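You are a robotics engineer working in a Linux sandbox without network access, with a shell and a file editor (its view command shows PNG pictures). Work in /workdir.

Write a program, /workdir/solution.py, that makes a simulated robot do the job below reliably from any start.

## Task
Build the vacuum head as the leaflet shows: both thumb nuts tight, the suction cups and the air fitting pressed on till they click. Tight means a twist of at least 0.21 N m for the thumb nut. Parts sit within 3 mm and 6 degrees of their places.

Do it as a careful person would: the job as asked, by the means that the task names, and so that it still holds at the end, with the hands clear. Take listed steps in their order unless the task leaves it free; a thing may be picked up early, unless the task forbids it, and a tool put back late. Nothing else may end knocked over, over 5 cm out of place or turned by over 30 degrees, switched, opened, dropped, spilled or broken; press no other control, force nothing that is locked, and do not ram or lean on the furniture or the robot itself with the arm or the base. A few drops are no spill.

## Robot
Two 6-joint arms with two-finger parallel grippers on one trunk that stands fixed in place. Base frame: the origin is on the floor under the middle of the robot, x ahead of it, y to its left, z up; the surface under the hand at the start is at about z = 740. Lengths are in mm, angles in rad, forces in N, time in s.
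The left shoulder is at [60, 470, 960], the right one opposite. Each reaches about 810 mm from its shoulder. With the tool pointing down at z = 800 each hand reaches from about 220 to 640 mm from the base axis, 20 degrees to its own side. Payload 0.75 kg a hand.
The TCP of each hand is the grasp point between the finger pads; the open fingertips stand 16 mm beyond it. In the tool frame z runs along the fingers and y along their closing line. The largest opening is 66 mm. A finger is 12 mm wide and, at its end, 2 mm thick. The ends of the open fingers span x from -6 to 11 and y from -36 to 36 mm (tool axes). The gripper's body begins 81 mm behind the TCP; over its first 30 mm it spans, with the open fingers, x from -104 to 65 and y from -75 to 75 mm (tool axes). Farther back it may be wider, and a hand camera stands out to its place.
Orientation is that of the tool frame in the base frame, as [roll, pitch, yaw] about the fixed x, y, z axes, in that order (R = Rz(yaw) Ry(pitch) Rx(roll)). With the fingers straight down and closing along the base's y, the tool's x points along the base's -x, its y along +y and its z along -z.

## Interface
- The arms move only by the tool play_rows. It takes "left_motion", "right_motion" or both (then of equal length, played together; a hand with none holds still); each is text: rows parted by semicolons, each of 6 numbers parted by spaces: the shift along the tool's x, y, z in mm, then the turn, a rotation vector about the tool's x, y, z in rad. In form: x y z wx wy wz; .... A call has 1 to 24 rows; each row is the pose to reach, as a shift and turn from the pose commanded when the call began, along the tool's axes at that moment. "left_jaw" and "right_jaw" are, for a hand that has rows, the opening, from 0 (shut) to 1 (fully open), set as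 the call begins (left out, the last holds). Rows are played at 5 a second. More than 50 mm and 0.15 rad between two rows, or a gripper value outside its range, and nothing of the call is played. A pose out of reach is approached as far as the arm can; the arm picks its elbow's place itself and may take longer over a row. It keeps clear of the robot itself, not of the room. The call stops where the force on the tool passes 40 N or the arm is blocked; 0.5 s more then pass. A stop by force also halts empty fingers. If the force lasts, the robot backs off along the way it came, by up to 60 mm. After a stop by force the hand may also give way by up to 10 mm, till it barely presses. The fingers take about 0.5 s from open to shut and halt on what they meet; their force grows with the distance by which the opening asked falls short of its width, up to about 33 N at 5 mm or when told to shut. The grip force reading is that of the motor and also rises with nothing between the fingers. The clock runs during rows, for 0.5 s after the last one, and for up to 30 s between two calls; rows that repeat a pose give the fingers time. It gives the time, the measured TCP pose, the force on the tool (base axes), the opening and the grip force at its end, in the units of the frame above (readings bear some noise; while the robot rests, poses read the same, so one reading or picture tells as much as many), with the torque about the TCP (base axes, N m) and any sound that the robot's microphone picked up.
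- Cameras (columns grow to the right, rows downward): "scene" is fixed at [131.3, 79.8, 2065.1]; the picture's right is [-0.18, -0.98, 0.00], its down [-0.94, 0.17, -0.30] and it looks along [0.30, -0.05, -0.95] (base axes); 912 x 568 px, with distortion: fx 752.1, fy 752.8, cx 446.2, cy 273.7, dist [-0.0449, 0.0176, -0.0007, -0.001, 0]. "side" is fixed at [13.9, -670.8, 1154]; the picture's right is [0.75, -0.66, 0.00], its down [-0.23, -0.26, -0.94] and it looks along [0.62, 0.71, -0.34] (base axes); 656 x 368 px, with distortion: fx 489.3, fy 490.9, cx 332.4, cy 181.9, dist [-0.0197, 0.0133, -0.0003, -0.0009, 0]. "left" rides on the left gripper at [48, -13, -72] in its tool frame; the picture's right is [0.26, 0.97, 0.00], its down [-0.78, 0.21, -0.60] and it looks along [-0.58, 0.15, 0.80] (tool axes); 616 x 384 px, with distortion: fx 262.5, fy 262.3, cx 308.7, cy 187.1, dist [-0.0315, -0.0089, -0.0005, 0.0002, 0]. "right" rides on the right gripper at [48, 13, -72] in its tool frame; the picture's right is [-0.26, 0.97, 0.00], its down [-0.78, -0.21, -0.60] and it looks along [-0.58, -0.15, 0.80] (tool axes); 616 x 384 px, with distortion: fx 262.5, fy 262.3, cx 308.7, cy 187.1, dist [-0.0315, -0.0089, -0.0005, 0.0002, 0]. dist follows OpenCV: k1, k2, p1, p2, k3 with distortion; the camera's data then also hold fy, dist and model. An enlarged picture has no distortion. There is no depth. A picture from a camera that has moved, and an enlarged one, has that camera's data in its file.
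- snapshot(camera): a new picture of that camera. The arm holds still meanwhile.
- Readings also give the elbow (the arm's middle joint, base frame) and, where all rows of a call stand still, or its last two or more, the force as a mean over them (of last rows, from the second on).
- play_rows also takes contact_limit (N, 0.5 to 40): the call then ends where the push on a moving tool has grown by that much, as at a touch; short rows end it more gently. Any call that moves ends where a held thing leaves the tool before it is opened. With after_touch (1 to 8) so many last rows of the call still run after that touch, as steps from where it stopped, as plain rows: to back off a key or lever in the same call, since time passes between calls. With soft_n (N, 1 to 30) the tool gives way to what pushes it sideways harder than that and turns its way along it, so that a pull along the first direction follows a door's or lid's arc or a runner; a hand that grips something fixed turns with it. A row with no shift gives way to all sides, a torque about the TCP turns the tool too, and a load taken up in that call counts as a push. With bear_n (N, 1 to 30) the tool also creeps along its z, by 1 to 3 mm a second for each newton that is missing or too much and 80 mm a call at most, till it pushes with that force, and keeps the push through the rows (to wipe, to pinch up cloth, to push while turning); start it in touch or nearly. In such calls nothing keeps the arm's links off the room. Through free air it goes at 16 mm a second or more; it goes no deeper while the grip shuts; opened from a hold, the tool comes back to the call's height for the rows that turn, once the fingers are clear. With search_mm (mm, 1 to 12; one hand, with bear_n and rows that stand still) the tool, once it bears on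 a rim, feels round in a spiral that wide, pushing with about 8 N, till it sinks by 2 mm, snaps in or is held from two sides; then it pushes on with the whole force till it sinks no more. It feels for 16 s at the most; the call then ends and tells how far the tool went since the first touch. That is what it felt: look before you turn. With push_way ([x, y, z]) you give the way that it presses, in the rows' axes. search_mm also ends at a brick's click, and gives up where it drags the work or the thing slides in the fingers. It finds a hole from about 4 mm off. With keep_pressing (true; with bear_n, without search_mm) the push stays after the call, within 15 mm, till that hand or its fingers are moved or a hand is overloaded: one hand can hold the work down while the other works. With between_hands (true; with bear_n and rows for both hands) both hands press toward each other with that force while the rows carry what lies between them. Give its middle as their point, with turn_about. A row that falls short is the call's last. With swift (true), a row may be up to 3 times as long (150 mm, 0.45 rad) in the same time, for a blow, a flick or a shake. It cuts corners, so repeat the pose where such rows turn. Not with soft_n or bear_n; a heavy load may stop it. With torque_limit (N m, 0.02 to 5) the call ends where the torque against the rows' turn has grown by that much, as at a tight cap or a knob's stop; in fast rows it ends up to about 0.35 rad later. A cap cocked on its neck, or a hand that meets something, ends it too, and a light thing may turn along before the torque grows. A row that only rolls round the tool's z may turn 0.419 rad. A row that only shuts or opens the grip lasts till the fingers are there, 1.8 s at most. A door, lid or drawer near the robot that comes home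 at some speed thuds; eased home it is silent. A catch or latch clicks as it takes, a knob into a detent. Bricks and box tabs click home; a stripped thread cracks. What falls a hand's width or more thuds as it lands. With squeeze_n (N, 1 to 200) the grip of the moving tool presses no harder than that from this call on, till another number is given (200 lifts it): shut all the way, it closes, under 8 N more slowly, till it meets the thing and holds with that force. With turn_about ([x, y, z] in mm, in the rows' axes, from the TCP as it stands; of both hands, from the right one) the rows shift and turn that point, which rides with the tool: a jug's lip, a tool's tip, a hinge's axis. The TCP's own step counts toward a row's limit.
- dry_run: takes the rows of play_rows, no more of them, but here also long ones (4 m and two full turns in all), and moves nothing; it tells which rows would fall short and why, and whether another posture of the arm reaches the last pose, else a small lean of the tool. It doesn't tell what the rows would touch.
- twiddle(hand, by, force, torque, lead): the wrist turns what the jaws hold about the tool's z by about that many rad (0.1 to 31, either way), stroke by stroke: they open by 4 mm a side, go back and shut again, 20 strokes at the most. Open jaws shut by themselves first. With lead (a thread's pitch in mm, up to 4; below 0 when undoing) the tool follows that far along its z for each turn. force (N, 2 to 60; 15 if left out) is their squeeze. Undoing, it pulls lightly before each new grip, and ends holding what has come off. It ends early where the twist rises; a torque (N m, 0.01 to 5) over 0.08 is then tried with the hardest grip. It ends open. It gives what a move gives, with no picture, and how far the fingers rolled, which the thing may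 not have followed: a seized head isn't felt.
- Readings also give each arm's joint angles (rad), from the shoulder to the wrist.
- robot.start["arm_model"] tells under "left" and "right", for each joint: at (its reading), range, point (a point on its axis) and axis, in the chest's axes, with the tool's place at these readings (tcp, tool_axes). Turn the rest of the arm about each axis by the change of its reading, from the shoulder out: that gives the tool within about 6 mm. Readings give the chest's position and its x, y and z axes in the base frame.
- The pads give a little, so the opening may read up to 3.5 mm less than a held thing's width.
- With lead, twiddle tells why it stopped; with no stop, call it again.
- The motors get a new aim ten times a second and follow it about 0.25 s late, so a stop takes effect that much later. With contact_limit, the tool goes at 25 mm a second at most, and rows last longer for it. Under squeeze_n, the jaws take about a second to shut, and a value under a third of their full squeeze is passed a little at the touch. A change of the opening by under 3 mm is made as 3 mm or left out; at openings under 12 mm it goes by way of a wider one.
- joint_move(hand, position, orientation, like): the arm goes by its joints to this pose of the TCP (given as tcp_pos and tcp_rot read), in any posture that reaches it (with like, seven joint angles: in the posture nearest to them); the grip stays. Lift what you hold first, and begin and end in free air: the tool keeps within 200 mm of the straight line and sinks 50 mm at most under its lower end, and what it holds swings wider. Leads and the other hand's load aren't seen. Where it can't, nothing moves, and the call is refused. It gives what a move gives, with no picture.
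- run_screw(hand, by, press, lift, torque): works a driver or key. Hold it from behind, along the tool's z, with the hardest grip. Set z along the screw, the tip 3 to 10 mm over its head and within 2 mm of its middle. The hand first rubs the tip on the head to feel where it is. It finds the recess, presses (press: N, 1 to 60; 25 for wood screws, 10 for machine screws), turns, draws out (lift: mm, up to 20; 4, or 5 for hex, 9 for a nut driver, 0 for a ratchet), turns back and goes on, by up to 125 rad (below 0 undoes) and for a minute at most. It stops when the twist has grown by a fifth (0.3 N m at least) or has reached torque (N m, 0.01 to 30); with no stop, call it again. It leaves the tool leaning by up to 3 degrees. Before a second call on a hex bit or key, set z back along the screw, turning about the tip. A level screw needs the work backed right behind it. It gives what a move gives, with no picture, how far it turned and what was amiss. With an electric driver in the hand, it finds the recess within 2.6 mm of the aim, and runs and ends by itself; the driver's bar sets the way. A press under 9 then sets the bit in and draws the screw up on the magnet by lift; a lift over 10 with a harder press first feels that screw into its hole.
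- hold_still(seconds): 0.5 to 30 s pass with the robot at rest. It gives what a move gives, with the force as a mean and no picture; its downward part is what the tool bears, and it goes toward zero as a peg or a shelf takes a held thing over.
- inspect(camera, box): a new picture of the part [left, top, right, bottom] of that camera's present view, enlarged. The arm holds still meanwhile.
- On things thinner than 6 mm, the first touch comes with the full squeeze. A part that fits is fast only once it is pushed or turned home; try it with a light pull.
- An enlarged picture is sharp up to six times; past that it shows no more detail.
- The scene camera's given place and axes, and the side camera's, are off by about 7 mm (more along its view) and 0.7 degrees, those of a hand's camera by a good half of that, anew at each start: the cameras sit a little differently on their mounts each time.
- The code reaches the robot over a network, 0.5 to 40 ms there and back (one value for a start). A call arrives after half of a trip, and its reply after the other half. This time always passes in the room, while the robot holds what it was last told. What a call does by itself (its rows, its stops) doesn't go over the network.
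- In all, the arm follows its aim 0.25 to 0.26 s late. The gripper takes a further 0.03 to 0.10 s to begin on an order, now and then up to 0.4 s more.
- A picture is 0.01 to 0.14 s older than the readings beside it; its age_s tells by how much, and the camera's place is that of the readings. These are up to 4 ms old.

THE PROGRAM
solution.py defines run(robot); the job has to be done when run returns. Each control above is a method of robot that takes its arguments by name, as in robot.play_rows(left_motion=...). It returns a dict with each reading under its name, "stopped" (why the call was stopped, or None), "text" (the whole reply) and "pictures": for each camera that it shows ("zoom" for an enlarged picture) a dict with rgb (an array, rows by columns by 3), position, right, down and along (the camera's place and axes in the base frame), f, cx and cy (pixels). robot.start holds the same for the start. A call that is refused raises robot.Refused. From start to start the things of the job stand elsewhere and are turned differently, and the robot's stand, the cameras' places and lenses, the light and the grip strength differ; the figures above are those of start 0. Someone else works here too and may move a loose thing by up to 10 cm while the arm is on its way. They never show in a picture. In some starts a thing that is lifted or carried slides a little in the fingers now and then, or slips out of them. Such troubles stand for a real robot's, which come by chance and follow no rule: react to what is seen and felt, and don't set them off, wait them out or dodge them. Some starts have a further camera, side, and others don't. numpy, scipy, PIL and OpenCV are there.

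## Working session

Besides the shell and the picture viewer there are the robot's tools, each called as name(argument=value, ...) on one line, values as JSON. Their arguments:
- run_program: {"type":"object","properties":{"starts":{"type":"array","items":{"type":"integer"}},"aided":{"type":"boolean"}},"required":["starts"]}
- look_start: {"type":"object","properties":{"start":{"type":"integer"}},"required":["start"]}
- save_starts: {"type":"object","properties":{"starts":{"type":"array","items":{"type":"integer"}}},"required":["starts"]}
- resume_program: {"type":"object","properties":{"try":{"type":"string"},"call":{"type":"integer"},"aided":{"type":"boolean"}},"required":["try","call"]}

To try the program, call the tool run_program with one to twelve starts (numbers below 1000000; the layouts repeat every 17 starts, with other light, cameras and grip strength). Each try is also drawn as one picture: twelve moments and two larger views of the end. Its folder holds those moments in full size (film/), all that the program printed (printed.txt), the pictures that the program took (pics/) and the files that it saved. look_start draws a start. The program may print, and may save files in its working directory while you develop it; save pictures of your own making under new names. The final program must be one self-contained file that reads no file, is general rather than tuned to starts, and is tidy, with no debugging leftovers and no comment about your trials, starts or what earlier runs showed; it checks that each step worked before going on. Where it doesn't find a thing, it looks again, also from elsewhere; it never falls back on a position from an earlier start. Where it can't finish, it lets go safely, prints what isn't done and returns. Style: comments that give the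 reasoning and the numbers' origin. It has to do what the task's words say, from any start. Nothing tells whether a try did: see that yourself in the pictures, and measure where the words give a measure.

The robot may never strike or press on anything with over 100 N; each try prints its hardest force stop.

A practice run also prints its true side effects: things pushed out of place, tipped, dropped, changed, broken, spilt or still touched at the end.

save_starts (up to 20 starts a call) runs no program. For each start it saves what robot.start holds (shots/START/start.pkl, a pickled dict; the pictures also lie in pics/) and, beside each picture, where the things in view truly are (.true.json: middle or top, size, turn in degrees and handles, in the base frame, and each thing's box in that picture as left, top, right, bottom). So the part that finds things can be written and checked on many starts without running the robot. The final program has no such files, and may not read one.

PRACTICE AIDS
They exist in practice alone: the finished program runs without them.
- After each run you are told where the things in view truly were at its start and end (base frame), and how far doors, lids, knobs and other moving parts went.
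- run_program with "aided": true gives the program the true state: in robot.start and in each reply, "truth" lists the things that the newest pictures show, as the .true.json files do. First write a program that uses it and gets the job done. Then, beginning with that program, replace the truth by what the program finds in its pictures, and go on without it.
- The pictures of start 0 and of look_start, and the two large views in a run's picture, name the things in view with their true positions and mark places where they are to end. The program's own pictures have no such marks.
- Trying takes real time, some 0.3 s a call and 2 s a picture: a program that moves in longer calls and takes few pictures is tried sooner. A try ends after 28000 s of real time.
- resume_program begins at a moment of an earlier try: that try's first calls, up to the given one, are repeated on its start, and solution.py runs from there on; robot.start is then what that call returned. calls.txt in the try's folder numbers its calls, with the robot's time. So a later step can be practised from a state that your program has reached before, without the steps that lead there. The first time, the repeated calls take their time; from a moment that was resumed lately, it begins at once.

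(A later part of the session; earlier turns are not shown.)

run_program(starts=[102,105], aided=true)

```text
start 102: the program ran to its end; ended at 2036 s after 1811 calls; force stops 0; side effects: none; picture: runs/033_start102/film.png
truly, at the start (base frame, mm): flange plate middle [465.0, 10.0, 769.0], turned -55.0 degrees; guide block middle [480.0, 269.0, 752.0], turned -81.0 degrees; keeper plate middle [614.0, 247.0, 745.0], turned -125.0 degrees; brass plunger middle [623.0, -196.0, 773.0], turned -98.0 degrees; brass plunger middle [618.0, -238.0, 773.0], turned -98.0 degrees; brass plunger middle [612.0, -279.0, 773.0], turned -98.0 degrees; suction cup middle [515.0, -176.0, 751.0], turned -82.0 degrees; suction cup middle [480.0, -262.0, 751.0], turned -75.0 degrees; suction cup middle [522.0, -337.0, 751.0], turned -108.0 degrees; thumb nut middle [443.0, -156.0, 748.0], turned -111.0 degrees; thumb nut middle [393.0, -236.0, 748.0], turned -66.0 degrees; air fitting middle [606.0, -321.0, 766.0], turned -98.0 degrees; plunger holder middle [615.0, -259.0, 750.0], turned -98.0 degrees
truly, at the end (base frame, mm): flange plate middle [465.0, 10.0, 769.0], turned -55.0 degrees; guide block middle [480.0, 269.0, 752.0], turned -81.0 degrees; keeper plate middle [614.0, 247.0, 745.0], turned -125.0 degrees; brass plunger middle [496.0, -376.0, 769.0], turned -153.0 degrees; brass plunger middle [617.0, -238.0, 773.0], turned -98.0 degrees; brass plunger middle [612.0, -279.0, 773.0], turned -98.0 degrees; suction cup middle [515.0, -176.0, 751.0], turned -82.0 degrees; suction cup middle [485.0, -276.0, 751.0], turned -72.0 degrees; suction cup middle [405.0, -356.0, 751.0], turned -103.0 degrees; thumb nut middle [374.0, -128.0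, 748.0], turned -15.0 degrees; thumb nut middle [387.0, -235.0, 753.0], turned 135.0 degrees; air fitting middle [585.0, -427.0, 758.0], turned 127.0 degrees
The cup is held, lean 8
The plunger is held, lean 12
The nut is held, lean 0
The fitting is held, lean 8
The cup is held, lean 8
Trying again: the nut can't be taken
Trying again: the nut can't be taken
Trying again: the nut can't be taken
Trying again: the nut can't be taken
Trying again: the nut can't be taken
Trying again: the nut can't be taken
Trying again: the nut can't be taken
Not got: the nut can't be taken

start 105: the program ran to its end; ended at 2133 s after 1815 calls; force stops 0; side effects: none; picture: runs/033_start105/film.png
truly, at the start (base frame, mm): flange plate middle [527.0, 24.0, 769.0], turned -85.0 degrees; guide block middle [433.0, 260.0, 752.0], turned -53.0 degrees; keeper plate middle [601.0, 280.0, 745.0], turned -92.0 degrees; brass plunger middle [574.0, -234.0, 773.0], turned -91.0 degrees; brass plunger middle [573.0, -276.0, 773.0], turned -91.0 degrees; brass plunger middle [573.0, -318.0, 773.0], turned -91.0 degrees; suction cup middle [486.0, -144.0, 751.0], turned -119.0 degrees; suction cup middle [425.0, -279.0, 751.0], turned -53.0 degrees; suction cup middle [474.0, -228.0, 751.0], turned -73.0 degrees; thumb nut middle [359.0, -89.0, 748.0], turned -53.0 degrees; thumb nut middle [368.0, -192.0, 748.0], turned -105.0 degrees; air fitting middle [572.0, -360.0, 766.0], turned -91.0 degrees; plunger holder middle [573.0, -297.0, 750.0], turned -91.0 degrees
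truly, at the end (base frame, mm): flange plate middle [527.0, 24.0, 769.0], turned -85.0 degrees; guide block middle [433.0, 260.0, 752.0], turned -53.0 degrees; keeper plate middle [601.0, 280.0, 745.0], turned -92.0 degrees; brass plunger middle [461.0, -359.0, 769.0], turned 94.0 degrees; brass plunger middle [572.0, -276.0, 773.0], turned -91.0 degrees; brass plunger middle [571.0, -318.0, 773.0], turned -91.0 degrees; suction cup middle [381.0, -192.0, 751.0], turned -41.0 degrees; suction cup middle [383.0, -300.0, 751.0], turned 43.0 degrees; suction cup middle [474.0, -228.0, 751.0], turned -73.0 degrees; thumb nut middle [371.0, -90.0, 748.0], turned -149.0 degrees; thumb nut middle [301.0, -239.0, 753.0], turned 136.0 degrees; air fitting middle [471.0, -450.0, 758.0], turned -21.0 degrees
The cup is held, lean 8
The plunger is held, lean 12
Trying again: the nut can't be taken
Trying again: the nut can't be taken
Trying again: the nut can't be taken
Trying again: the nut can't be taken
Trying again: the nut can't be taken
Trying again: the nut can't be taken
Trying again: the nut slipped out of the fingers
Not got: the nut can't be taken
The fitting is held, lean 8
Trying again: the cup is not where it was
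The cup is held, lean 8
The nut is held, lean 0
```

```bash
cd /workdir; for r in runs/033*; do echo "## $r"; grep -v "^  L" $r/trace.txt | cut -c1-170; done
```

```text
## runs/033_start102
   sightings flange ['0.98 [458.  22.] 0', '0.49 [ 608. -254.] 0', '0.36 [788.  90.] 0']
   sightings block ['0.94 [472. 282.] 0', '0.73 [479.85 283.88] 90', '0.37 [456. 372.] 0']
   sightings keeper ['0.95 [604. 262.] 0', '0.87 [604.05 257.06] 90', '0.48 [784. 427.] 90']
   sightings holder ['0.76 [ 606. -246.] 0', '0.29 [780. 450.] 0', '0.26 [ 600. -336.] 0']
   sightings nut ['0.91 [ 432. -150.] 90', '0.91 [ 434. -144.] 0', '0.89 [ 384. -230.] 90']
   sightings nut ['0.89 [ 384. -230.] 90', '0.87 [ 384. -224.] 0', '0.14 [200. 358.] 0']
   sightings cup ['0.77 [ 514.   -337.22] 77', '0.76 [ 512. -324.] 0', '0.75 [ 472.   -261.22] 77']
   sightings cup ['0.75 [ 472.   -261.22] 77', '0.74 [ 470. -250.] 0', '0.74 [ 504. -164.] 0']
   sightings cup ['0.74 [ 504. -164.] 0', '0.72 [ 508.   -175.22] 77', '0.14 [200.   340.78] 77']
   choose flange 0.97 [460.89   6.6  740.  ]
   confirm flange True [460.87   6.66 740.  ] -55 tip 0
   choose holder 0.94 [ 611.12 -260.4   740.  ]
   confirm holder True [ 611.04 -260.41  740.  ] -98 tip 0
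== cup
   gripped cup by right w 13.5 lean 8
   sightings cup ['0.72 [ 404.   -297.22] 77', '0.67 [ 402. -286.] 0', '0.14 [200.   314.78] 77']
   choose cup 0.98 [ 404.75 -286.37  763.  ]
   confirm cup True [ 404.49 -286.48  763.  ] -0 tip 180
   find cup True [ 404.49 -286.48  763.  ] -0
   gripped cup by right w 13.5 lean 36
   put down [ 400. -340.]
   sightings cup ['0.78 [ 400.   -355.22] 77', '0.67 [ 400. -342.] 0', '0.15 [ 408. -356.] 0']
   choose cup 0.86 [ 402.95 -355.03  747.81]
   confirm cup True [ 402.63 -355.2   747.81] -164 tip 77
   find cup True [ 402.63 -355.2   747.81] -164
   gripped cup by right w 13.5 lean 32
   put down [ 400. -360.]
   gripped cup by right w 13.5 lean 8
The cup is held, lean 8
   put down [ 400. -360.]
== plunger
   gripped plunger by right w 10.5 lean 16
   choose plunger 0.00 [-62.85  -0.09   2.96]
   choose holder 0.93 [ 610.52 -262.53  740.  ]
   confirm holder True [ 610.53 -262.5   740.  ] -98 tip 0
   sightings plunger ['0.56 [ 474. -338.] 0', '0.54 [ 488.96 -342.48] 90', '0.37 [ 486. -342.] 0']
   choose plunger 0.67 [ 489.44 -342.    749.87]
   confirm plunger False [  0.   0. 740.] -87 tip 0
   choose plunger 0.85 [ 487.73 -342.1   748.  ]
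   confirm plunger True [ 487.45 -341.99  748.  ] -85 tip 90
   find plunger True [ 487.45 -341.99  748.  ] -85
   gripped plunger by right w 10.5 lean 0
   put down [ 490. -380.]
   gripped plunger by right w 10.7 lean 32
   put down [ 490. -380.]
   gripped plunger by right w 10.7 lean 12
The plunger is held, lean 12
   put down [ 490. -380.]
== nut
   gripped nut by right w 25.6 lean 0
   sightings nut ['0.82 [454. -82.] 90', '0.73 [456. -78.] 0', '0.14 [200. 334.] 0']
   choose nut 0.97 [455.57 -73.97 740.  ]
   confirm nut True [455.41 -74.18 740.  ] -10 tip 0
   find nut True [455.41 -74.18 740.  ] -10
   gripped nut by right w 25.1 lean 0
The nut is held, lean 0
   put down [ 370. -130.]
== fitting
   gripped fitting by right w 14.5 lean 8
   choose fitting 0.00 [63.   -0.07  7.37]
   choose holder 0.95 [ 610.04 -261.83  740.  ]
   confirm holder True [ 610.15 -261.75  740.  ] -98 tip 0
   sightings fitting ['0.75 [ 586. -434.] 0']
   choose fitting 0.86 [ 581.57 -425.27  740.  ]
   confirm fitting True [ 581.44 -425.38  740.  ] 4 tip 0
   find fitting True [ 581.44 -425.38  740.  ] 4
   gripped fitting by right w 14.5 lean 8
The fitting is held, lean 8
   put down [ 580. -430.]
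== cup
   gripped cup by right w 11.7 lean 8
   sightings cup ['0.74 [ 518.   -301.22] 77', '0.71 [ 518. -290.] 0', '0.17 [ 504. -282.] 0']
   choose cup 0.98 [ 518.03 -290.8   763.  ]
   confirm cup True [ 517.84 -290.99  763.  ] 0 tip 180
   find cup True [ 517.84 -290.99  763.  ] 0
   gripped cup by right w 13.7 lean 0
   put down [ 490. -280.]
   gripped cup by right w 13.3 lean 36
   put down [ 490. -280.]
   sightings cup ['0.70 [ 486.   -264.78] 77', '0.67 [ 484. -274.] 0', '0.14 [ 492. -288.] 0']
   choose cup 0.83 [ 478.63 -264.17  747.81]
   confirm cup True [ 478.36 -264.43  747.81] 30 tip 77
   find cup True [ 478.36 -264.43  747.81] 30
   gripped cup by right w 13.5 lean 28
   put down [ 480. -280.]
   gripped cup by right w 13.3 lean 8
The cup is held, lean 8
   put down [ 480. -280.]
== nut
   gripped nut by right w 26.2 lean 0
   sightings nut ['0.41 [ 376. -378.] 90', '0.40 [ 380. -372.] 0', '0.14 [200. 334.] 0']
   choose nut 0.94 [ 385.25 -367.57  754.  ]
   confirm nut True [ 385.22 -367.58  754.  ] -72 tip 90
   find nut True [ 385.22 -367.58  754.  ] -72
   gripped nut by right w 24.9 lean 0
   put down [ 330. -280.]
   gripped nut by right w 24.9 lean 0
   put down [ 340. -270.]
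   gripped nut by right w 24.9 lean 0
   put down [ 350. -260.]
   gripped nut by right w 24.9 lean 1
   put down [ 360. -250.]
   gripped nut by right w 24.9 lean 0
   put down [ 370. -240.]
   gripped nut by right w 24.9 lean 0
   put down [ 380. -240.]
Trying again: the nut can't be taken
   gripped nut by right w 24.9 lean 0
   put down [ 380. -240.]
   gripped nut by right w 24.9 lean 0
   put down [ 380. -240.]
   gripped nut by right w 24.9 lean 0
   put down [ 380. -240.]
   gripped nut by right w 24.9 lean 1
   put down [ 380. -240.]
   gripped nut by right w 24.9 lean 0
   put down [ 380. -240.]
   gripped nut by right w 24.9 lean 1
   put down [ 380. -240.]
Trying again: the nut can't be taken
   gripped nut by right w 24.9 lean 1
   put down [ 380. -240.]
   gripped nut by right w 24.9 lean 1
   put down [ 380. -240.]
   gripped nut by right w 24.9 lean 0
   put down [ 380. -240.]
   gripped nut by right w 24.9 lean 0
   put down [ 380. -240.]
   gripped nut by right w 24.9 lean 0
   put down [ 380. -240.]
   gripped nut by right w 24.9 lean 0
   put down [ 380. -240.]
Trying again: the nut can't be taken
   gripped nut by right w 24.9 lean 0
   put down [ 380. -240.]
   gripped nut by right w 24.9 lean 0
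   put down [ 380. -240.]
   gripped nut by right w 24.9 lean 0
   put down [ 380. -240.]
   gripped nut by right w 24.9 lean 0
   put down [ 380. -240.]
   gripped nut by right w 24.9 lean 1
   put down [ 380. -240.]
   gripped nut by right w 24.9 lean 0
   put down [ 380. -240.]
Trying again: the nut can't be taken
   gripped nut by right w 24.9 lean 0
   put down [ 380. -240.]
   gripped nut by right w 24.9 lean 0
   put down [ 380. -240.]
   gripped nut by right w 24.9 lean 0
   put down [ 380. -240.]
   gripped nut by right w 24.9 lean 0
   put down [ 380. -240.]
   gripped nut by right w 24.9 lean 1
   put down [ 380. -240.]
   gripped nut by right w 24.9 lean 0
   put down [ 380. -240.]
Trying again: the nut can't be taken
   gripped nut by right w 24.9 lean 1
   put down [ 380. -240.]
   gripped nut by right w 24.9 lean 0
   put down [ 380. -240.]
   gripped nut by right w 24.9 lean 0
   put down [ 380. -240.]
   gripped nut by right w 24.9 lean 0
   put down [ 380. -240.]
   gripped nut by right w 24.9 lean 0
   put down [ 380. -240.]
   gripped nut by right w 24.9 lean 0
   put down [ 380. -240.]
Trying again: the nut can't be taken
   gripped nut by right w 24.9 lean 0
   put down [ 380. -240.]
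   gripped nut by right w 24.9 lean 0
   put down [ 380. -240.]
   gripped nut by right w 24.9 lean 1
   put down [ 380. -240.]
   gripped nut by right w 24.9 lean 0
   put down [ 380. -240.]
   gripped nut by right w 24.9 lean 0
   put down [ 380. -240.]
   gripped nut by right w 24.9 lean 0
   put down [ 380. -240.]
Trying again: the nut can't be taken
   gripped nut by right w 24.9 lean 0
   put down [ 380. -240.]
   gripped nut by right w 24.9 lean 0
   put down [ 380. -240.]
   gripped nut by right w 24.9 lean 0
   put down [ 380. -240.]
   gripped nut by right w 24.9 lean 0
   put down [ 380. -240.]
   gripped nut by right w 24.9 lean 0
   put down [ 380. -240.]
   gripped nut by right w 24.9 lean 0
   put down [ 380. -240.]
Not got: the nut can't be taken
## runs/033_start105
   sightings flange ['0.97 [536.  20.] 0', '0.51 [ 582. -298.] 0', '0.33 [778. 158.] 0']
   sightings block ['0.97 [444. 258.] 0', '0.38 [390. 332.] 0', '0.36 [452.39 264.  ] 90']
   sightings keeper ['0.96 [610. 278.] 0', '0.69 [613. 278.] 90', '0.42 [608. 188.] 0']
   sightings holder ['0.77 [ 582. -302.] 0', '0.28 [ 578. -392.] 0', '0.25 [ 582. -210.] 0']
   sightings nut ['0.96 [ 376. -194.] 0', '0.94 [366. -96.] 90', '0.94 [366. -90.] 0']
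   sightings nut ['0.94 [366. -96.] 90', '0.94 [366. -90.] 0', '0.12 [200. 438.] 0']
   sightings cup ['0.80 [ 432.   -297.22] 77', '0.79 [ 482.   -245.22] 77', '0.79 [ 432. -284.] 0']
   sightings cup ['0.79 [ 482.   -245.22] 77', '0.79 [ 494.   -161.22] 77', '0.78 [ 494. -148.] 0']
   sightings cup ['0.79 [ 482.   -245.22] 77', '0.78 [ 482. -232.] 0', '0.12 [326.   546.78] 77']
   choose flange 0.95 [527.05  24.73 740.  ]
   confirm flange True [527.16  25.   740.  ] -86 tip 0
   choose holder 0.94 [ 572.27 -297.79  740.  ]
   confirm holder True [ 572.21 -297.84  740.  ] -91 tip 0
== cup
   gripped cup by right w 13.4 lean 8
   sightings cup ['0.77 [ 410.   -261.22] 77', '0.72 [ 410. -248.] 0', '0.13 [ 402. -234.] 0']
   choose cup 0.98 [ 412.1  -249.07  763.  ]
   confirm cup True [ 411.93 -249.26  763.  ] 2 tip 180
   find cup True [ 411.93 -249.26  763.  ] 2
   gripped cup by right w 13.4 lean 36
   put down [ 390. -290.]
   sightings cup ['0.68 [ 388. -298.] 0', '0.67 [ 390.   -307.22] 77', '0.13 [ 482. -244.] 0']
   choose cup 0.92 [ 380.25 -301.85  747.81]
   confirm cup True [ 380.39 -301.83  747.81] 113 tip 77
   find cup True [ 380.39 -301.83  747.81] 113
   gripped cup by right w 13.4 lean 29
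   put down [ 380. -300.]
   gripped cup by right w 12.9 lean 8
The cup is held, lean 8
   put down [ 380. -300.]
== plunger
   gripped plunger by right w 10.5 lean 12
   choose plunger 0.00 [-62.78   0.08   4.08]
   choose holder 0.94 [ 572.31 -297.84  740.  ]
   confirm holder True [ 572.26 -297.94  740.  ] -90 tip 0
   sightings plunger ['0.63 [ 471.11 -307.5 ] 90', '0.40 [ 462. -312.] 0', '0.34 [ 454. -302.] 0']
   choose plunger 0.82 [ 471.16 -308.22  748.  ]
   confirm plunger True [ 471.26 -308.23  748.  ] -59 tip 90
   find plunger True [ 471.26 -308.23  748.  ] -59
   gripped plunger by right w 10.5 lean 0
   put down [ 460. -360.]
   gripped plunger by right w 10.5 lean 32
   put down [ 460. -360.]
   gripped plunger by right w 10.5 lean 12
The plunger is held, lean 12
   put down [ 460. -360.]
== nut
   gripped nut by right w 26.2 lean 1
   sightings nut ['0.46 [ 386. -126.] 90', '0.44 [ 388. -122.] 0', '0.13 [ 372. -106.] 0']
   choose nut 0.99 [ 387.34 -121.05  756.  ]
   confirm nut True [ 387.21 -121.27  756.  ] -5 tip 180
   find nut True [ 387.21 -121.27  756.  ] -5
   gripped nut by right w 25.5 lean 32
   put down [ 380. -190.]
   gripped nut by right w 24.8 lean 0
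   put down [ 370. -190.]
   gripped nut by right w 24.8 lean 0
   put down [ 360. -200.]
   gripped nut by right w 24.8 lean 0
   put down [ 350. -200.]
   gripped nut by right w 24.8 lean 0
   put down [ 340. -210.]
   gripped nut by right w 24.8 lean 0
   put down [ 330. -210.]
Trying again: the nut can't be taken
   gripped nut by right w 24.8 lean 0
   put down [ 320. -220.]
   gripped nut by right w 24.8 lean 0
   put down [ 310. -230.]
   gripped nut by right w 24.8 lean 0
   put down [ 300. -240.]
   gripped nut by right w 24.8 lean 0
   put down [ 300. -240.]
   gripped nut by right w 24.8 lean 0
   put down [ 300. -240.]
   gripped nut by right w 24.8 lean 0
   put down [ 300. -240.]
Trying again: the nut can't be taken
   gripped nut by right w 24.8 lean 0
   put down [ 300. -240.]
   gripped nut by right w 24.8 lean 0
   put down [ 300. -240.]
   gripped nut by right w 24.8 lean 0
   put down [ 300. -240.]
   gripped nut by right w 24.8 lean 0
   put down [ 300. -240.]
   gripped nut by right w 24.8 lean 0
   put down [ 300. -240.]
   gripped nut by right w 24.8 lean 0
   put down [ 300. -240.]
Trying again: the nut can't be taken
   gripped nut by right w 24.8 lean 0
   put down [ 300. -240.]
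   gripped nut by right w 24.8 lean 0
   put down [ 300. -240.]
   gripped nut by right w 24.8 lean 0
   put down [ 300. -240.]
   gripped nut by right w 24.8 lean 0
   put down [ 300. -240.]
   gripped nut by right w 24.8 lean 0
   put down [ 300. -240.]
   gripped nut by right w 24.8 lean 0
   put down [ 300. -240.]
Trying again: the nut can't be taken
   gripped nut by right w 24.8 lean 0
   put down [ 300. -240.]
   gripped nut by right w 24.8 lean 0
   put down [ 300. -240.]
   gripped nut by right w 24.8 lean 0
   put down [ 300. -240.]
   gripped nut by right w 24.8 lean 0
   put down [ 300. -240.]
   gripped nut by right w 24.8 lean 1
   put down [ 300. -240.]
   gripped nut by right w 24.8 lean 0
   put down [ 300. -240.]
Trying again: the nut can't be taken
   gripped nut by right w 24.8 lean 0
   put down [ 300. -240.]
   gripped nut by right w 24.8 lean 0
   put down [ 300. -240.]
   gripped nut by right w 25.0 lean 0
   put down [ 300. -240.]
   gripped nut by right w 24.8 lean 0
   put down [ 300. -240.]
   gripped nut by right w 24.8 lean 0
   put down [ 300. -240.]
   gripped nut by right w 24.8 lean 1
   put down [ 300. -240.]
Trying again: the nut can't be taken
   gripped nut by right w 24.8 lean 0
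   put down [ 300. -240.]
   gripped nut by right w 24.8 lean 0
  STOP stopped in row 7 (right hand): the held thing left the tool; the commanded pose is now the measured one
Trying again: the nut slipped out of the fingers
   sightings nut ['0.70 [ 300. -242.] 90', '0.62 [ 302. -236.] 0', '0.12 [200. 448.] 0']
   choose nut 0.99 [ 294.97 -242.04  754.  ]
   confirm nut True [ 294.98 -242.14  754.  ] 136 tip 90
   find nut True [ 294.98 -242.14  754.  ] 136
   gripped nut by right w 24.8 lean 0
   put down [ 300. -240.]
   gripped nut by right w 24.8 lean 0
   put down [ 300. -240.]
   gripped nut by right w 24.8 lean 0
   put down [ 300. -240.]
   gripped nut by right w 24.8 lean 0
   put down [ 300. -240.]
   gripped nut by right w 24.8 lean 0
   put down [ 300. -240.]
   gripped nut by right w 24.8 lean 0
   put down [ 300. -240.]
Not got: the nut can't be taken
== fitting
   gripped fitting by right w 14.3 lean 8
   choose fitting 0.00 [63.03  0.    7.97]
   choose holder 0.96 [ 571.86 -297.8   740.  ]
   confirm holder True [ 571.86 -297.76  740.  ] -91 tip 0
   sightings fitting []
   sightings fitting ['0.54 [592. 358.] 0', '0.53 [588. 194.] 0', '0.39 [604.  337.5] 90']
   choose fitting 0.29 [578.51 366.22 748.  ]
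   confirm fitting False [  0.   0. 740.] 89 tip 0
   choose fitting 0.33 [589.   219.49 748.  ]
   confirm fitting False [  0.   0. 740.] -2 tip 0
   choose fitting 0.32 [611.54 370.51 748.  ]
   confirm fitting False [  0.   0. 740.] -77 tip 0
   choose fitting 0.00 [420.02  19.25 748.  ]
   confirm fitting False [  0.   0. 740.] -120 tip 0
   sightings fitting ['0.50 [414.  539.5] 90', '0.49 [592. 356.] 0', '0.41 [422. 550.] 0']
   choose fitting 0.00 [418.02 555.25 748.  ]
   confirm fitting False [  0.   0. 740.] -60 tip 0
   choose fitting 0.35 [593.28 340.09 748.  ]
   confirm fitting False [  0.   0. 740.] 178 tip 0
   choose fitting 0.00 [426.02 547.25 748.  ]
   confirm fitting False [  0.   0. 740.] -60 tip 0
   choose fitting 0.53 [393.43 340.65 748.  ]
   confirm fitting False [  0.   0. 740.] -55 tip 0
   sightings fitting []
   sightings fitting ['0.62 [ 544.  -405.5] 90', '0.45 [ 538. -416.] 0', '0.39 [ 426.  -255.5] 90']
   choose fitting 0.68 [ 533.78 -444.01  748.  ]
   confirm fitting False [  0.   0. 740.] 151 tip 0
   choose fitting 0.79 [ 533.76 -443.69  748.  ]
   confirm fitting True [ 533.74 -443.31  748.  ] 151 tip 90
   find fitting True [ 533.74 -443.31  748.  ] 151
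   gripped fitting by right w 14.5 lean 1
   put down [ 490. -450.]
   gripped fitting by right w 14.5 lean 36
   put down [ 470. -450.]
   gripped fitting by right w 14.5 lean 8
The fitting is held, lean 8
   put down [ 470. -450.]
== cup
   gripped cup by right w 13.3 lean 8
   sightings cup ['0.77 [ 466.   -185.22] 77', '0.73 [ 466. -174.] 0', '0.17 [ 458. -160.] 0']
   choose cup 0.99 [ 468.65 -174.34  763.  ]
   confirm cup True [ 468.54 -174.56  763.  ] -0 tip 180
   find cup True [ 468.54 -174.56  763.  ] -0
Trying again: the cup is not where it was
   sightings cup ['0.77 [ 466.   -162.78] 77', '0.73 [ 466. -174.] 0', '0.16 [ 458. -160.] 0']
   choose cup 0.98 [ 468.14 -176.33  763.  ]
   confirm cup True [ 468.13 -176.48  763.  ] 3 tip 180
   find cup True [ 468.13 -176.48  763.  ] 3
   gripped cup by right w 13.6 lean 32
   put down [ 380. -190.]
   sightings cup ['0.70 [ 372. -188.] 0', '0.68 [ 374.   -176.78] 77', '0.15 [ 364. -174.] 0']
   choose cup 0.72 [ 364.62 -181.52  747.81]
   confirm cup True [ 364.65 -181.53  747.81] 62 tip 77
   find cup True [ 364.65 -181.53  747.81] 62
   gripped cup by right w 13.4 lean 32
   put down [ 380. -190.]
   gripped cup by right w 13.4 lean 8
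The cup is held, lean 8
   put down [ 380. -190.]
== nut
   gripped nut by right w 24.8 lean 0
   sightings nut ['0.94 [366. -96.] 0', '0.92 [ 366. -102.] 90', '0.12 [200. 448.] 0']
   choose nut 0.99 [365.95 -94.76 740.  ]
   confirm nut True [365.88 -94.83 740.  ] -3 tip 0
   find nut True [365.88 -94.83 740.  ] -3
   gripped nut by right w 24.8 lean 0
The nut is held, lean 0
   put down [370. -90.]
```

```bash
cd /workdir; ls; ls dev; cat dev/mk.sh; wc -l dev/*.py; cat dev/ed.py
```

```text
__pycache__
bak
dev
m1.png
m2.png
pics
runs
shots
solution.py
start0
tmp.py
a_geom.py
an1.py
b_shapes.py
c_fit.py
d_find.py
dbg.py
e_arm.py
ed.py
exp0.py
f_bench.py
fa.py
fb.py
fc.py
g_hand.py
h_site.py
i_fit.py
j_job.py
kin0.py
mk.sh
mounts.pkl
refine.py
replay.py
show.py
sum.sh
t1.py
t10.py
t12.py
t13.py
t14.py
t15.py
t16.py
t17.py
t18.py
t19.py
t2.py
t20.py
t21.py
t22.py
t23.py
t24.py
t25.py
t26.py
t27.py
t28.py
t28b.py
t29.py
t3.py
t30.py
t31.py
t4.py
t5.py
t6.py
t7.py
t8.py
t9.py
views.pkl
vu.py
x1.py
x2.py
#!/bin/bash
# usage: mk.sh [file...]   (library + given files -> solution.py)
cd /workdir/dev; cat a_geom.py b_shapes.py c_fit.py d_find.py e_arm.py f_bench.py g_hand.py h_site.py i_fit.py j_job.py "$@" > ../solution.py; python3 -m py_compile ../solution.py
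   109 dev/a_geom.py
     9 dev/an1.py
   150 dev/b_shapes.py
   191 dev/c_fit.py
   139 dev/d_find.py
    93 dev/dbg.py
   301 dev/e_arm.py
     8 dev/ed.py
    33 dev/exp0.py
   312 dev/f_bench.py
    28 dev/fa.py
    27 dev/fb.py
    24 dev/fc.py
   312 dev/g_hand.py
    61 dev/h_site.py
   229 dev/i_fit.py
   245 dev/j_job.py
    30 dev/kin0.py
    54 dev/refine.py
    28 dev/replay.py
     6 dev/show.py
    14 dev/t1.py
    24 dev/t10.py
    15 dev/t12.py
    10 dev/t13.py
     5 dev/t14.py
     6 dev/t15.py
    11 dev/t16.py
    15 dev/t17.py
    51 dev/t18.py
     9 dev/t19.py
    18 dev/t2.py
     9 dev/t20.py
    18 dev/t21.py
    10 dev/t22.py
    16 dev/t23.py
    20 dev/t24.py
    16 dev/t25.py
    25 dev/t26.py
    21 dev/t27.py
     8 dev/t28.py
     8 dev/t28b.py
    14 dev/t29.py
    22 dev/t3.py
     8 dev/t30.py
    14 dev/t31.py
    15 dev/t4.py
    21 dev/t5.py
    26 dev/t6.py
    42 dev/t7.py
    15 dev/t8.py
    11 dev/t9.py
    44 dev/vu.py
    70 dev/x1.py
    58 dev/x2.py
  3078 total
def sub(fn, old, new, count=1):
    s=open(fn).read()
    assert s.count(old)>=1, (fn, old[:60])
    if count==1: assert s.count(old)==1, (fn, 'multi', old[:60])
    open(fn,'w').write(s.replace(old,new))
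def between(fn, a, b, new):
    s=open(fn).read(); i=s.index(a); j=s.index(b,i) if b else len(s)
    open(fn,'w').write(s[:i]+new+s[j:])
```

```bash
cd /workdir/dev; cat g_hand.py
```

```text
# ---------------------------------------------------------------- taking and putting down

# Where the fingertips go on each kind of part (its own frame), and how wide it is there.
GRIPS = {"flange": ((0, BOSS_Y, FLANGE_TOP + 2.5), 22), "block": ((0, 0, 4), 44), "keeper": ((0, 0, 2), 30),
         "plunger": ((0, 0, 31), 12), "nut": ((0, 0, 3.5), 28), "cup": ((0, 0, 6), 22), "fitting": ((0, 0, 17), 16)}
# Leaning the tip ahead brings the camera lower, so that it sees the part's foot and where it is to go (degrees).
LEAST_LEAN = {"flange": 0, "block": 8, "keeper": 4, "plunger": 12, "nut": 0, "cup": 8, "fitting": 8}
WAISTS = {"plunger": 38, "nut": 10.4, "cup": 17, "fitting": 24}  # where along its axis a round part that has fallen is held
CLEAR_Z = TABLE_Z + 100  # above the finished head, which is 83 mm tall


def skin(corners, count=7):
    """Points on the lines between all corners of a convex solid."""
    a, b = np.triu_indices(len(corners), 1)
    return np.vstack([corners[a] + (corners[b] - corners[a]) * share for share in np.linspace(0, 1, count)])


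FINGER_SKIN = {side: np.vstack([skin(FINGERS[side].solids[0][0], 9), FINGERS[side].solids[1][0]]) for side in (-1, 1)}
BODY_SKIN = np.vstack([grid(range(-104, 66, 13), range(-75, 76, 15), [-81]),
                       grid([-104, 65], range(-75, 76, 15), range(-96, -160, -15)),
                       grid([45, 57, 69], range(-36, 37, 12), [-58])])  # the camera


def clearance(tool, opening, parts, above=TABLE_Z):
    """The least gap between the hand and these parts, counting their solids that reach `above` a height."""
    points = apply(tool, np.vstack([BODY_SKIN] + [FINGER_SKIN[side] + (0, side * opening / 2, 0) for side in (-1, 1)]))
    gap = 30.0
    for part in parts:
        local = apply(inverse(part.pose), points)
        local = local[((local > part.shape.low - gap) & (local < part.shape.high + gap)).all(1)]
        for corners, planes in part.shape.solids if len(local) else ():
            if apply(part.pose, corners)[:, 2].max() > above + 1:
                gap = min(gap, (local @ planes[:, :3].T + planes[:, 3]).max(1).min())
    return gap


def headroom(tool):
    """The gap between the gripper's body and the bench."""
    return apply(tool, BODY_SKIN)[:, 2].min() - TABLE_Z


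def bearing(arm, place):
    return math.atan2(place[1] - arm.shoulder[1], place[0] - arm.shoulder[0])


def span(arm, place):
    return norm(place[:2] - arm.shoulder[:2])


def backed(tool, distance):
    return tool @ pose((0, 0, -distance))


def grip_pose(part, heading, lean):
    """The tool's pose on a part. A leaning fingertip has one corner lower, so it is raised by as much."""
    if part.kind in PLATES or part.fallen:
        heading += wrap(yaw_of(part.pose) + part.fallen * math.pi / 2 - heading, math.pi)
    turn, corner = downward(heading, lean), 6 * math.sin(abs(lean))
    if part.fallen:  # the tips go up to 8 mm past the axis, and stay 1.5 mm off the bench
        waist = apply(part.pose, (0, 0, WAISTS[part.kind]))
        return pose(waist + turn[:, 2] * min(8, (waist[2] - TABLE_Z - 1.5 - corner) / math.cos(lean)) - turn @ TIP, turn)
    return pose(apply(part.pose, GRIPS[part.kind][0]) + UP * corner - turn @ TIP, turn)


def next_tip(part):
    """A part that lies is stood on its foot. One that stands on its head is first turned till it drops on its side."""
    return 0.0 if tilt_of(part.pose) < 135 * DEG else 100 * DEG


def offer(part, seat, heading, lift):
    """The tool's pose at which the held part stands upright `lift` above `seat` (base frame)."""
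    if part.kind in PLATES:
        turn = rot((0, 0, heading + wrap(yaw_of(seat) - heading, math.pi)))
        ends = np.sign(part.offset[0, 0])  # the tool's x points against its heading
        return pose(seat[:3, 3] + UP * lift, turn @ np.diag([-ends, -ends, 1])) @ inverse(part.offset)
    axis = part.offset[:3, 2]
    turn = downward(heading, math.atan2(-axis[0], -axis[2]))
    turn = rot(np.cross(turn @ axis, UP)) @ turn
    return pose(seat[:3, 3] + UP * lift - turn @ part.offset[:3, 3], turn)


class Hand:
    """What one arm does with the parts."""

    def __init__(self, arm, bench):
        self.arm, self.bench, self.parked = arm, bench, False

    def look(self, close=False):
        return self.bench.look(self.arm, close)

    def see(self, part, close=False):
        """Look, and insist on seeing this part."""
        if not (self.look(close) and part.seen()):
            part.lose()
            raise Trouble("the %s is not where it was" % part.kind)

    def lowest(self):
        """The height of the fingertips or of what hangs from them."""
        self.bench.update()
        return min([apply(self.arm.tool, TIP)[2]] + ([self.arm.held.place[2]] if self.arm.held else []))

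    def travel(self, goal, opening=None):
        """Up, across above everything, and down."""
        arm, self.parked = self.arm, False
        hanging = arm.tool[2, 3] - self.lowest()
        if norm(goal[:2, 3] - arm.tool[:2, 3]) > 25 or norm(difference(goal, arm.tool)[3:]) > 0.3:
            if self.lowest() < CLEAR_Z - 5:
                arm.move(self.within_reach(shifted(arm.tool, z=CLEAR_Z - self.lowest())))
            arm.swing(self.within_reach(shifted(goal, z=max(0, CLEAR_Z + hanging - goal[2, 3]))), opening)
        arm.move(goal, opening=opening)

    def within_reach(self, tool):
        """The pose, drawn toward the shoulder if need be."""
        inward = -rot((0, 0, bearing(self.arm, tool[:3, 3])))[:, 0]
        for distance in range(0, 301, 5):
            if self.arm.joints_for(shifted(tool, *distance * inward)) is not None:
                return shifted(tool, *distance * inward)
        return tool

    def park(self):
        """Beside the bench, out of the overhead camera's way and the other arm's."""
        if not self.parked:
            self.travel(pose((300, math.copysign(620, self.arm.shoulder[1]), 980), downward(0)))
            self.parked = True

    def view(self, part):
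        """Look at a part aslant, so that heights show, with the fingertips 10 cm above its foot. Returns whether it is there."""
        tool = backed(pose(part.place + UP * 45, downward(bearing(self.arm, part.place), 0.5)), 80)
        self.travel(self.within_reach(tool))
        if self.arm.width < FULL_OPENING - 5:
            self.arm.jaws(FULL_OPENING)
        return self.look() and part.seen()

    def withdraw(self):
        """Get clear of the work after a step that went wrong."""
        arm = self.arm
        if self.lowest() < CLEAR_Z - 5:
            if not arm.held:
                arm.relax()
                arm.jaws(min(FULL_OPENING, arm.width + 8))
            arm.move(self.within_reach(shifted(arm.tool, z=30)), step=6, free=False)

    def reaches(self, tool, bend=0.5):
        return all(self.arm.joints_for(T, bend=bend) is not None for T in (tool, backed(tool, 50)))

    def room(self, tool, part):
        """How clear the hand, opened round a part, is of the other parts and the bench."""
        others = [other for other in self.bench.parts if other is not part and other is not part.base]
        return min(headroom(tool), clearance(tool, min(FULL_OPENING, GRIPS[part.kind][1] + 14), others))

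    def choose_grip(self, part, site=None):
        """(cost, heading, lean) of the most upright grip that is in reach and clear of the other parts,
        and if possible stays in reach while the part is slid to `site`."""
        if part.fallen:
            return self.choose_raising_grip(part)
        radial = bearing(self.arm, part.place)
        headings = [yaw_of(part.pose), yaw_of(part.pose) + math.pi] if part.kind in PLATES else radial + np.arange(-120, 121, 15) * DEG
        choices = []
        for heading in headings:
            for lean in range(LEAST_LEAN[part.kind], 41, 4):
                tool = grip_pose(part, heading, lean * DEG)
                if self.reaches(tool):
                    short = 0 if site is None else 1 - self.slide_end(tool, part.pose, site)[0]
                    cost = lean + 0.1 * abs(wrap(heading - radial)) / DEG + 6 * max(0, 8 - self.room(tool, part)) + 100 * short
                    choices.append((cost, heading, lean * DEG))
                    break
        return min(choices, default=(math.inf, None, None))

    def choose_raising_grip(self, part):
        """The hand can't lie level near the bench, so the quarter turn is shared: it leans one way to take the part
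        and the other way to set it up. A grip that leaves no room for that only serves to lay the part elsewhere."""
        raising, choices = part.resting(part.middle, 0, next_tip(part)) @ inverse(part.pose), []
        for heading in yaw_of(part.pose) + np.array([1, -1]) * math.pi / 2 if part.kind in ROUND else ():
            for lean in range(-40, 45, 4):
                tool = grip_pose(part, heading, lean * DEG)
                gap, after = self.room(tool, part), headroom(raising @ tool)
                choices.append((12 * max(0, 8 - gap) + (-min(gap, after) if after > 8 else 50 + abs(lean)), heading, lean * DEG))
        return next((choice for choice in sorted(choices) if self.reaches(grip_pose(part, *choice[1:]))), (math.inf, None, None))

    def slide_end(self, tool, start, site):
        """The share of the way from `start` to `site` that a part can be slid, and the tool's pose there.
        The part swivels a little in the fingers, so the turn is overdone by 40 %."""
        q, reached = self.arm.joints_for(tool, bend=0.1), (0.0, tool)
        for share in np.linspace(0.125, 1, 8):
            end = between(start, site, share) @ inverse(start) @ tool
            end = nudged(end, np.r_[0, 0, 1, 0, 0, 0.4 * share * difference(site, start)[5]])
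            q = self.arm.joints_for(end, q, bend=0.4)
            if q is None:
                break
            reached = share, end
        return reached

    def grips(self, part):
        """The pads give by up to 3.5 mm, and a cup squashes to half its width."""
        width = GRIPS[part.kind][1]
        return (7 if part.kind == "cup" else width - 5) < self.arm.width < width + 2

    def close_on(self, part, site=None):
        """Go down round a part and shut the fingers on it."""
        arm, (cost, *grip) = self.arm, self.choose_grip(part, site)
        if cost == math.inf:
            raise Trouble("the %s hand doesn't reach the %s" % (arm.side, part.kind))
        self.travel(backed(grip_pose(part, *grip), 70), min(FULL_OPENING, GRIPS[part.kind][1] + 16))
        self.see(part)
        goal = grip_pose(part, *grip)
        top = TABLE_Z + BOSS_TOP if part.kind == "flange" else apply(part.pose, part.shape.corners)[:, 2].max()
        arm.move(backed(goal, top - apply(goal, TIP)[2] + 6))
        self.see(part)
        goal = grip_pose(part, *grip)
        arm.move(backed(goal, 3), step=8)
        arm.settle(goal, TIP, across=1.3, height=1.3, turn=DEG)
        arm.jaws(0)
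        if not self.grips(part):
            part.lose()
            raise Trouble("the fingers missed the %s" % part.kind)

    def pick(self, part):
        arm = self.arm
        self.close_on(part)
        # While the part still stands, its height is known, so the picture tells exactly where it is in the hand.
        part.sigma = np.maximum(part.sigma, spread((2, 2, 0.2), (0.7, 0.7, 1.5 if part.kind in PLATES else 0.1)))
        self.look()
        part.fix(self.bench.hands[arm], spread((0.7, 0.5, 0.4), (1, 1, 1 if part.kind in PLATES else 0.1)))
        arm.held = part
        arm.move(self.within_reach(shifted(arm.tool, z=30)), step=6, free=False)
        self.check_hold()

    def check_hold(self):
        part = self.arm.held
        if not self.grips(part):
            self.bench.update()
            self.arm.held = None
            part.lose()
            raise Trouble("the %s slipped out of the fingers" % part.kind)

    def let_go(self, part):
        arm = self.arm
        arm.relax()
        arm.jaws(min(FULL_OPENING, GRIPS[part.kind][1] + 8))
        arm.held = None
        arm.move(self.within_reach(backed(arm.tool, 45)), step=8)

    def put_down(self, place):
        """Set the held part on the bench, as near to standing as the grip allows, and turned as suits
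        the hand best. One that is left lying is also turned to suit its next grip."""
        arm, part, choices = self.arm, self.arm.held, []
        self.bench.update()
        tip = next_tip(part) if headroom(part.resting(place, 0, next_tip(part)) @ inverse(part.offset)) > 4 else tilt_of(part.pose)
        for yaw in np.arange(0, 360, 15) * DEG:
            part.pose = part.resting(place, yaw, tip)
            tool = part.pose @ inverse(part.offset)
            if self.reaches(tool) and self.reaches(shifted(tool, z=100), 0.25):
                q = arm.joints_for(tool)  # with a straight wrist, the least turn sideways swings the forearm round
                cost = 3 * abs(q[5]) + 100 * max(0, 0.4 - abs(q[4])) + 6 * max(0, 8 - self.room(tool, part))
                choices.append((cost + (self.choose_grip(part)[0] if tip else 0), yaw))
        self.bench.update()
        if not choices:
            raise Trouble("the %s arm doesn't reach a free place" % arm.side)

        def goal(lift):
            return shifted(part.resting(place, min(choices)[1], tip), z=lift) @ inverse(part.offset)

        self.travel(goal(25))
        self.look()
        self.check_hold()
        arm.move(goal(7), step=6)
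        arm.sink(goal(-6), part.offset[:3, 3])
        self.bench.update()
        part.lay(3.0)
        self.let_go(part)
        if not (self.look() and part.support > 0.7):
            part.lose()

    def drag(self, flange, site):
        """Slide the flange by its boss, as far toward `site` as the arm can."""
        self.close_on(flange, site)
        self.look()
        share, end = self.slide_end(self.arm.tool, flange.pose, site)
        self.arm.haul(end)
        self.let_go(flange)
        flange.lay(5.0, between(flange.pose, site, share))
        flange.lose()

    def rake(self, part):
        """With the fingers behind it, draw a part that lies beyond reach 8 cm nearer, or tip over a plate that stands on edge."""
        arm, heading, plate = self.arm, bearing(self.arm, part.place), part.kind in PLATES
        if plate:
            heading += wrap(yaw_of(part.pose) + math.pi / 2 - heading, math.pi)
        ahead, top = rot((0, 0, heading))[:, 0], apply(part.pose, part.shape.corners)[:, 2].max() - TABLE_Z
        height, way = (top - 6, 65) if plate and part.fallen else (6, 100)

        def behind(lean):
            turn, rear = downward(heading, lean * DEG), ((apply(part.pose, part.shape.corners) - part.middle) @ ahead).max()
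            return pose(np.r_[(part.middle + ahead * (rear + 20))[:2], TABLE_Z + height] - turn @ TIP, turn)

        # Past 44 degrees the hand's camera would touch the bench.
        lean = next((lean for bend in (0.5, 0.25) for lean in range(8, 45, 4) if self.reaches(behind(lean), bend)), None)
        if lean is None:
            raise Trouble("the %s lies beyond reach" % part.kind)
        self.travel(backed(behind(lean), 60), FULL_OPENING if plate else 13)
        self.see(part)
        arm.move(shifted(behind(lean), z=top - height + 14))
        if plate:  # the fingers hide anything smaller
            self.see(part)
        arm.move(behind(lean), step=6)
        arm.settle(behind(lean), TIP, across=3, height=1.3, turn=3 * DEG)
        arm.haul(shifted(behind(lean), *-way * ahead))
        part.lose()
        arm.relax()
        arm.move(shifted(arm.tool, *(8 * ahead + 50 * UP)), step=8)
```

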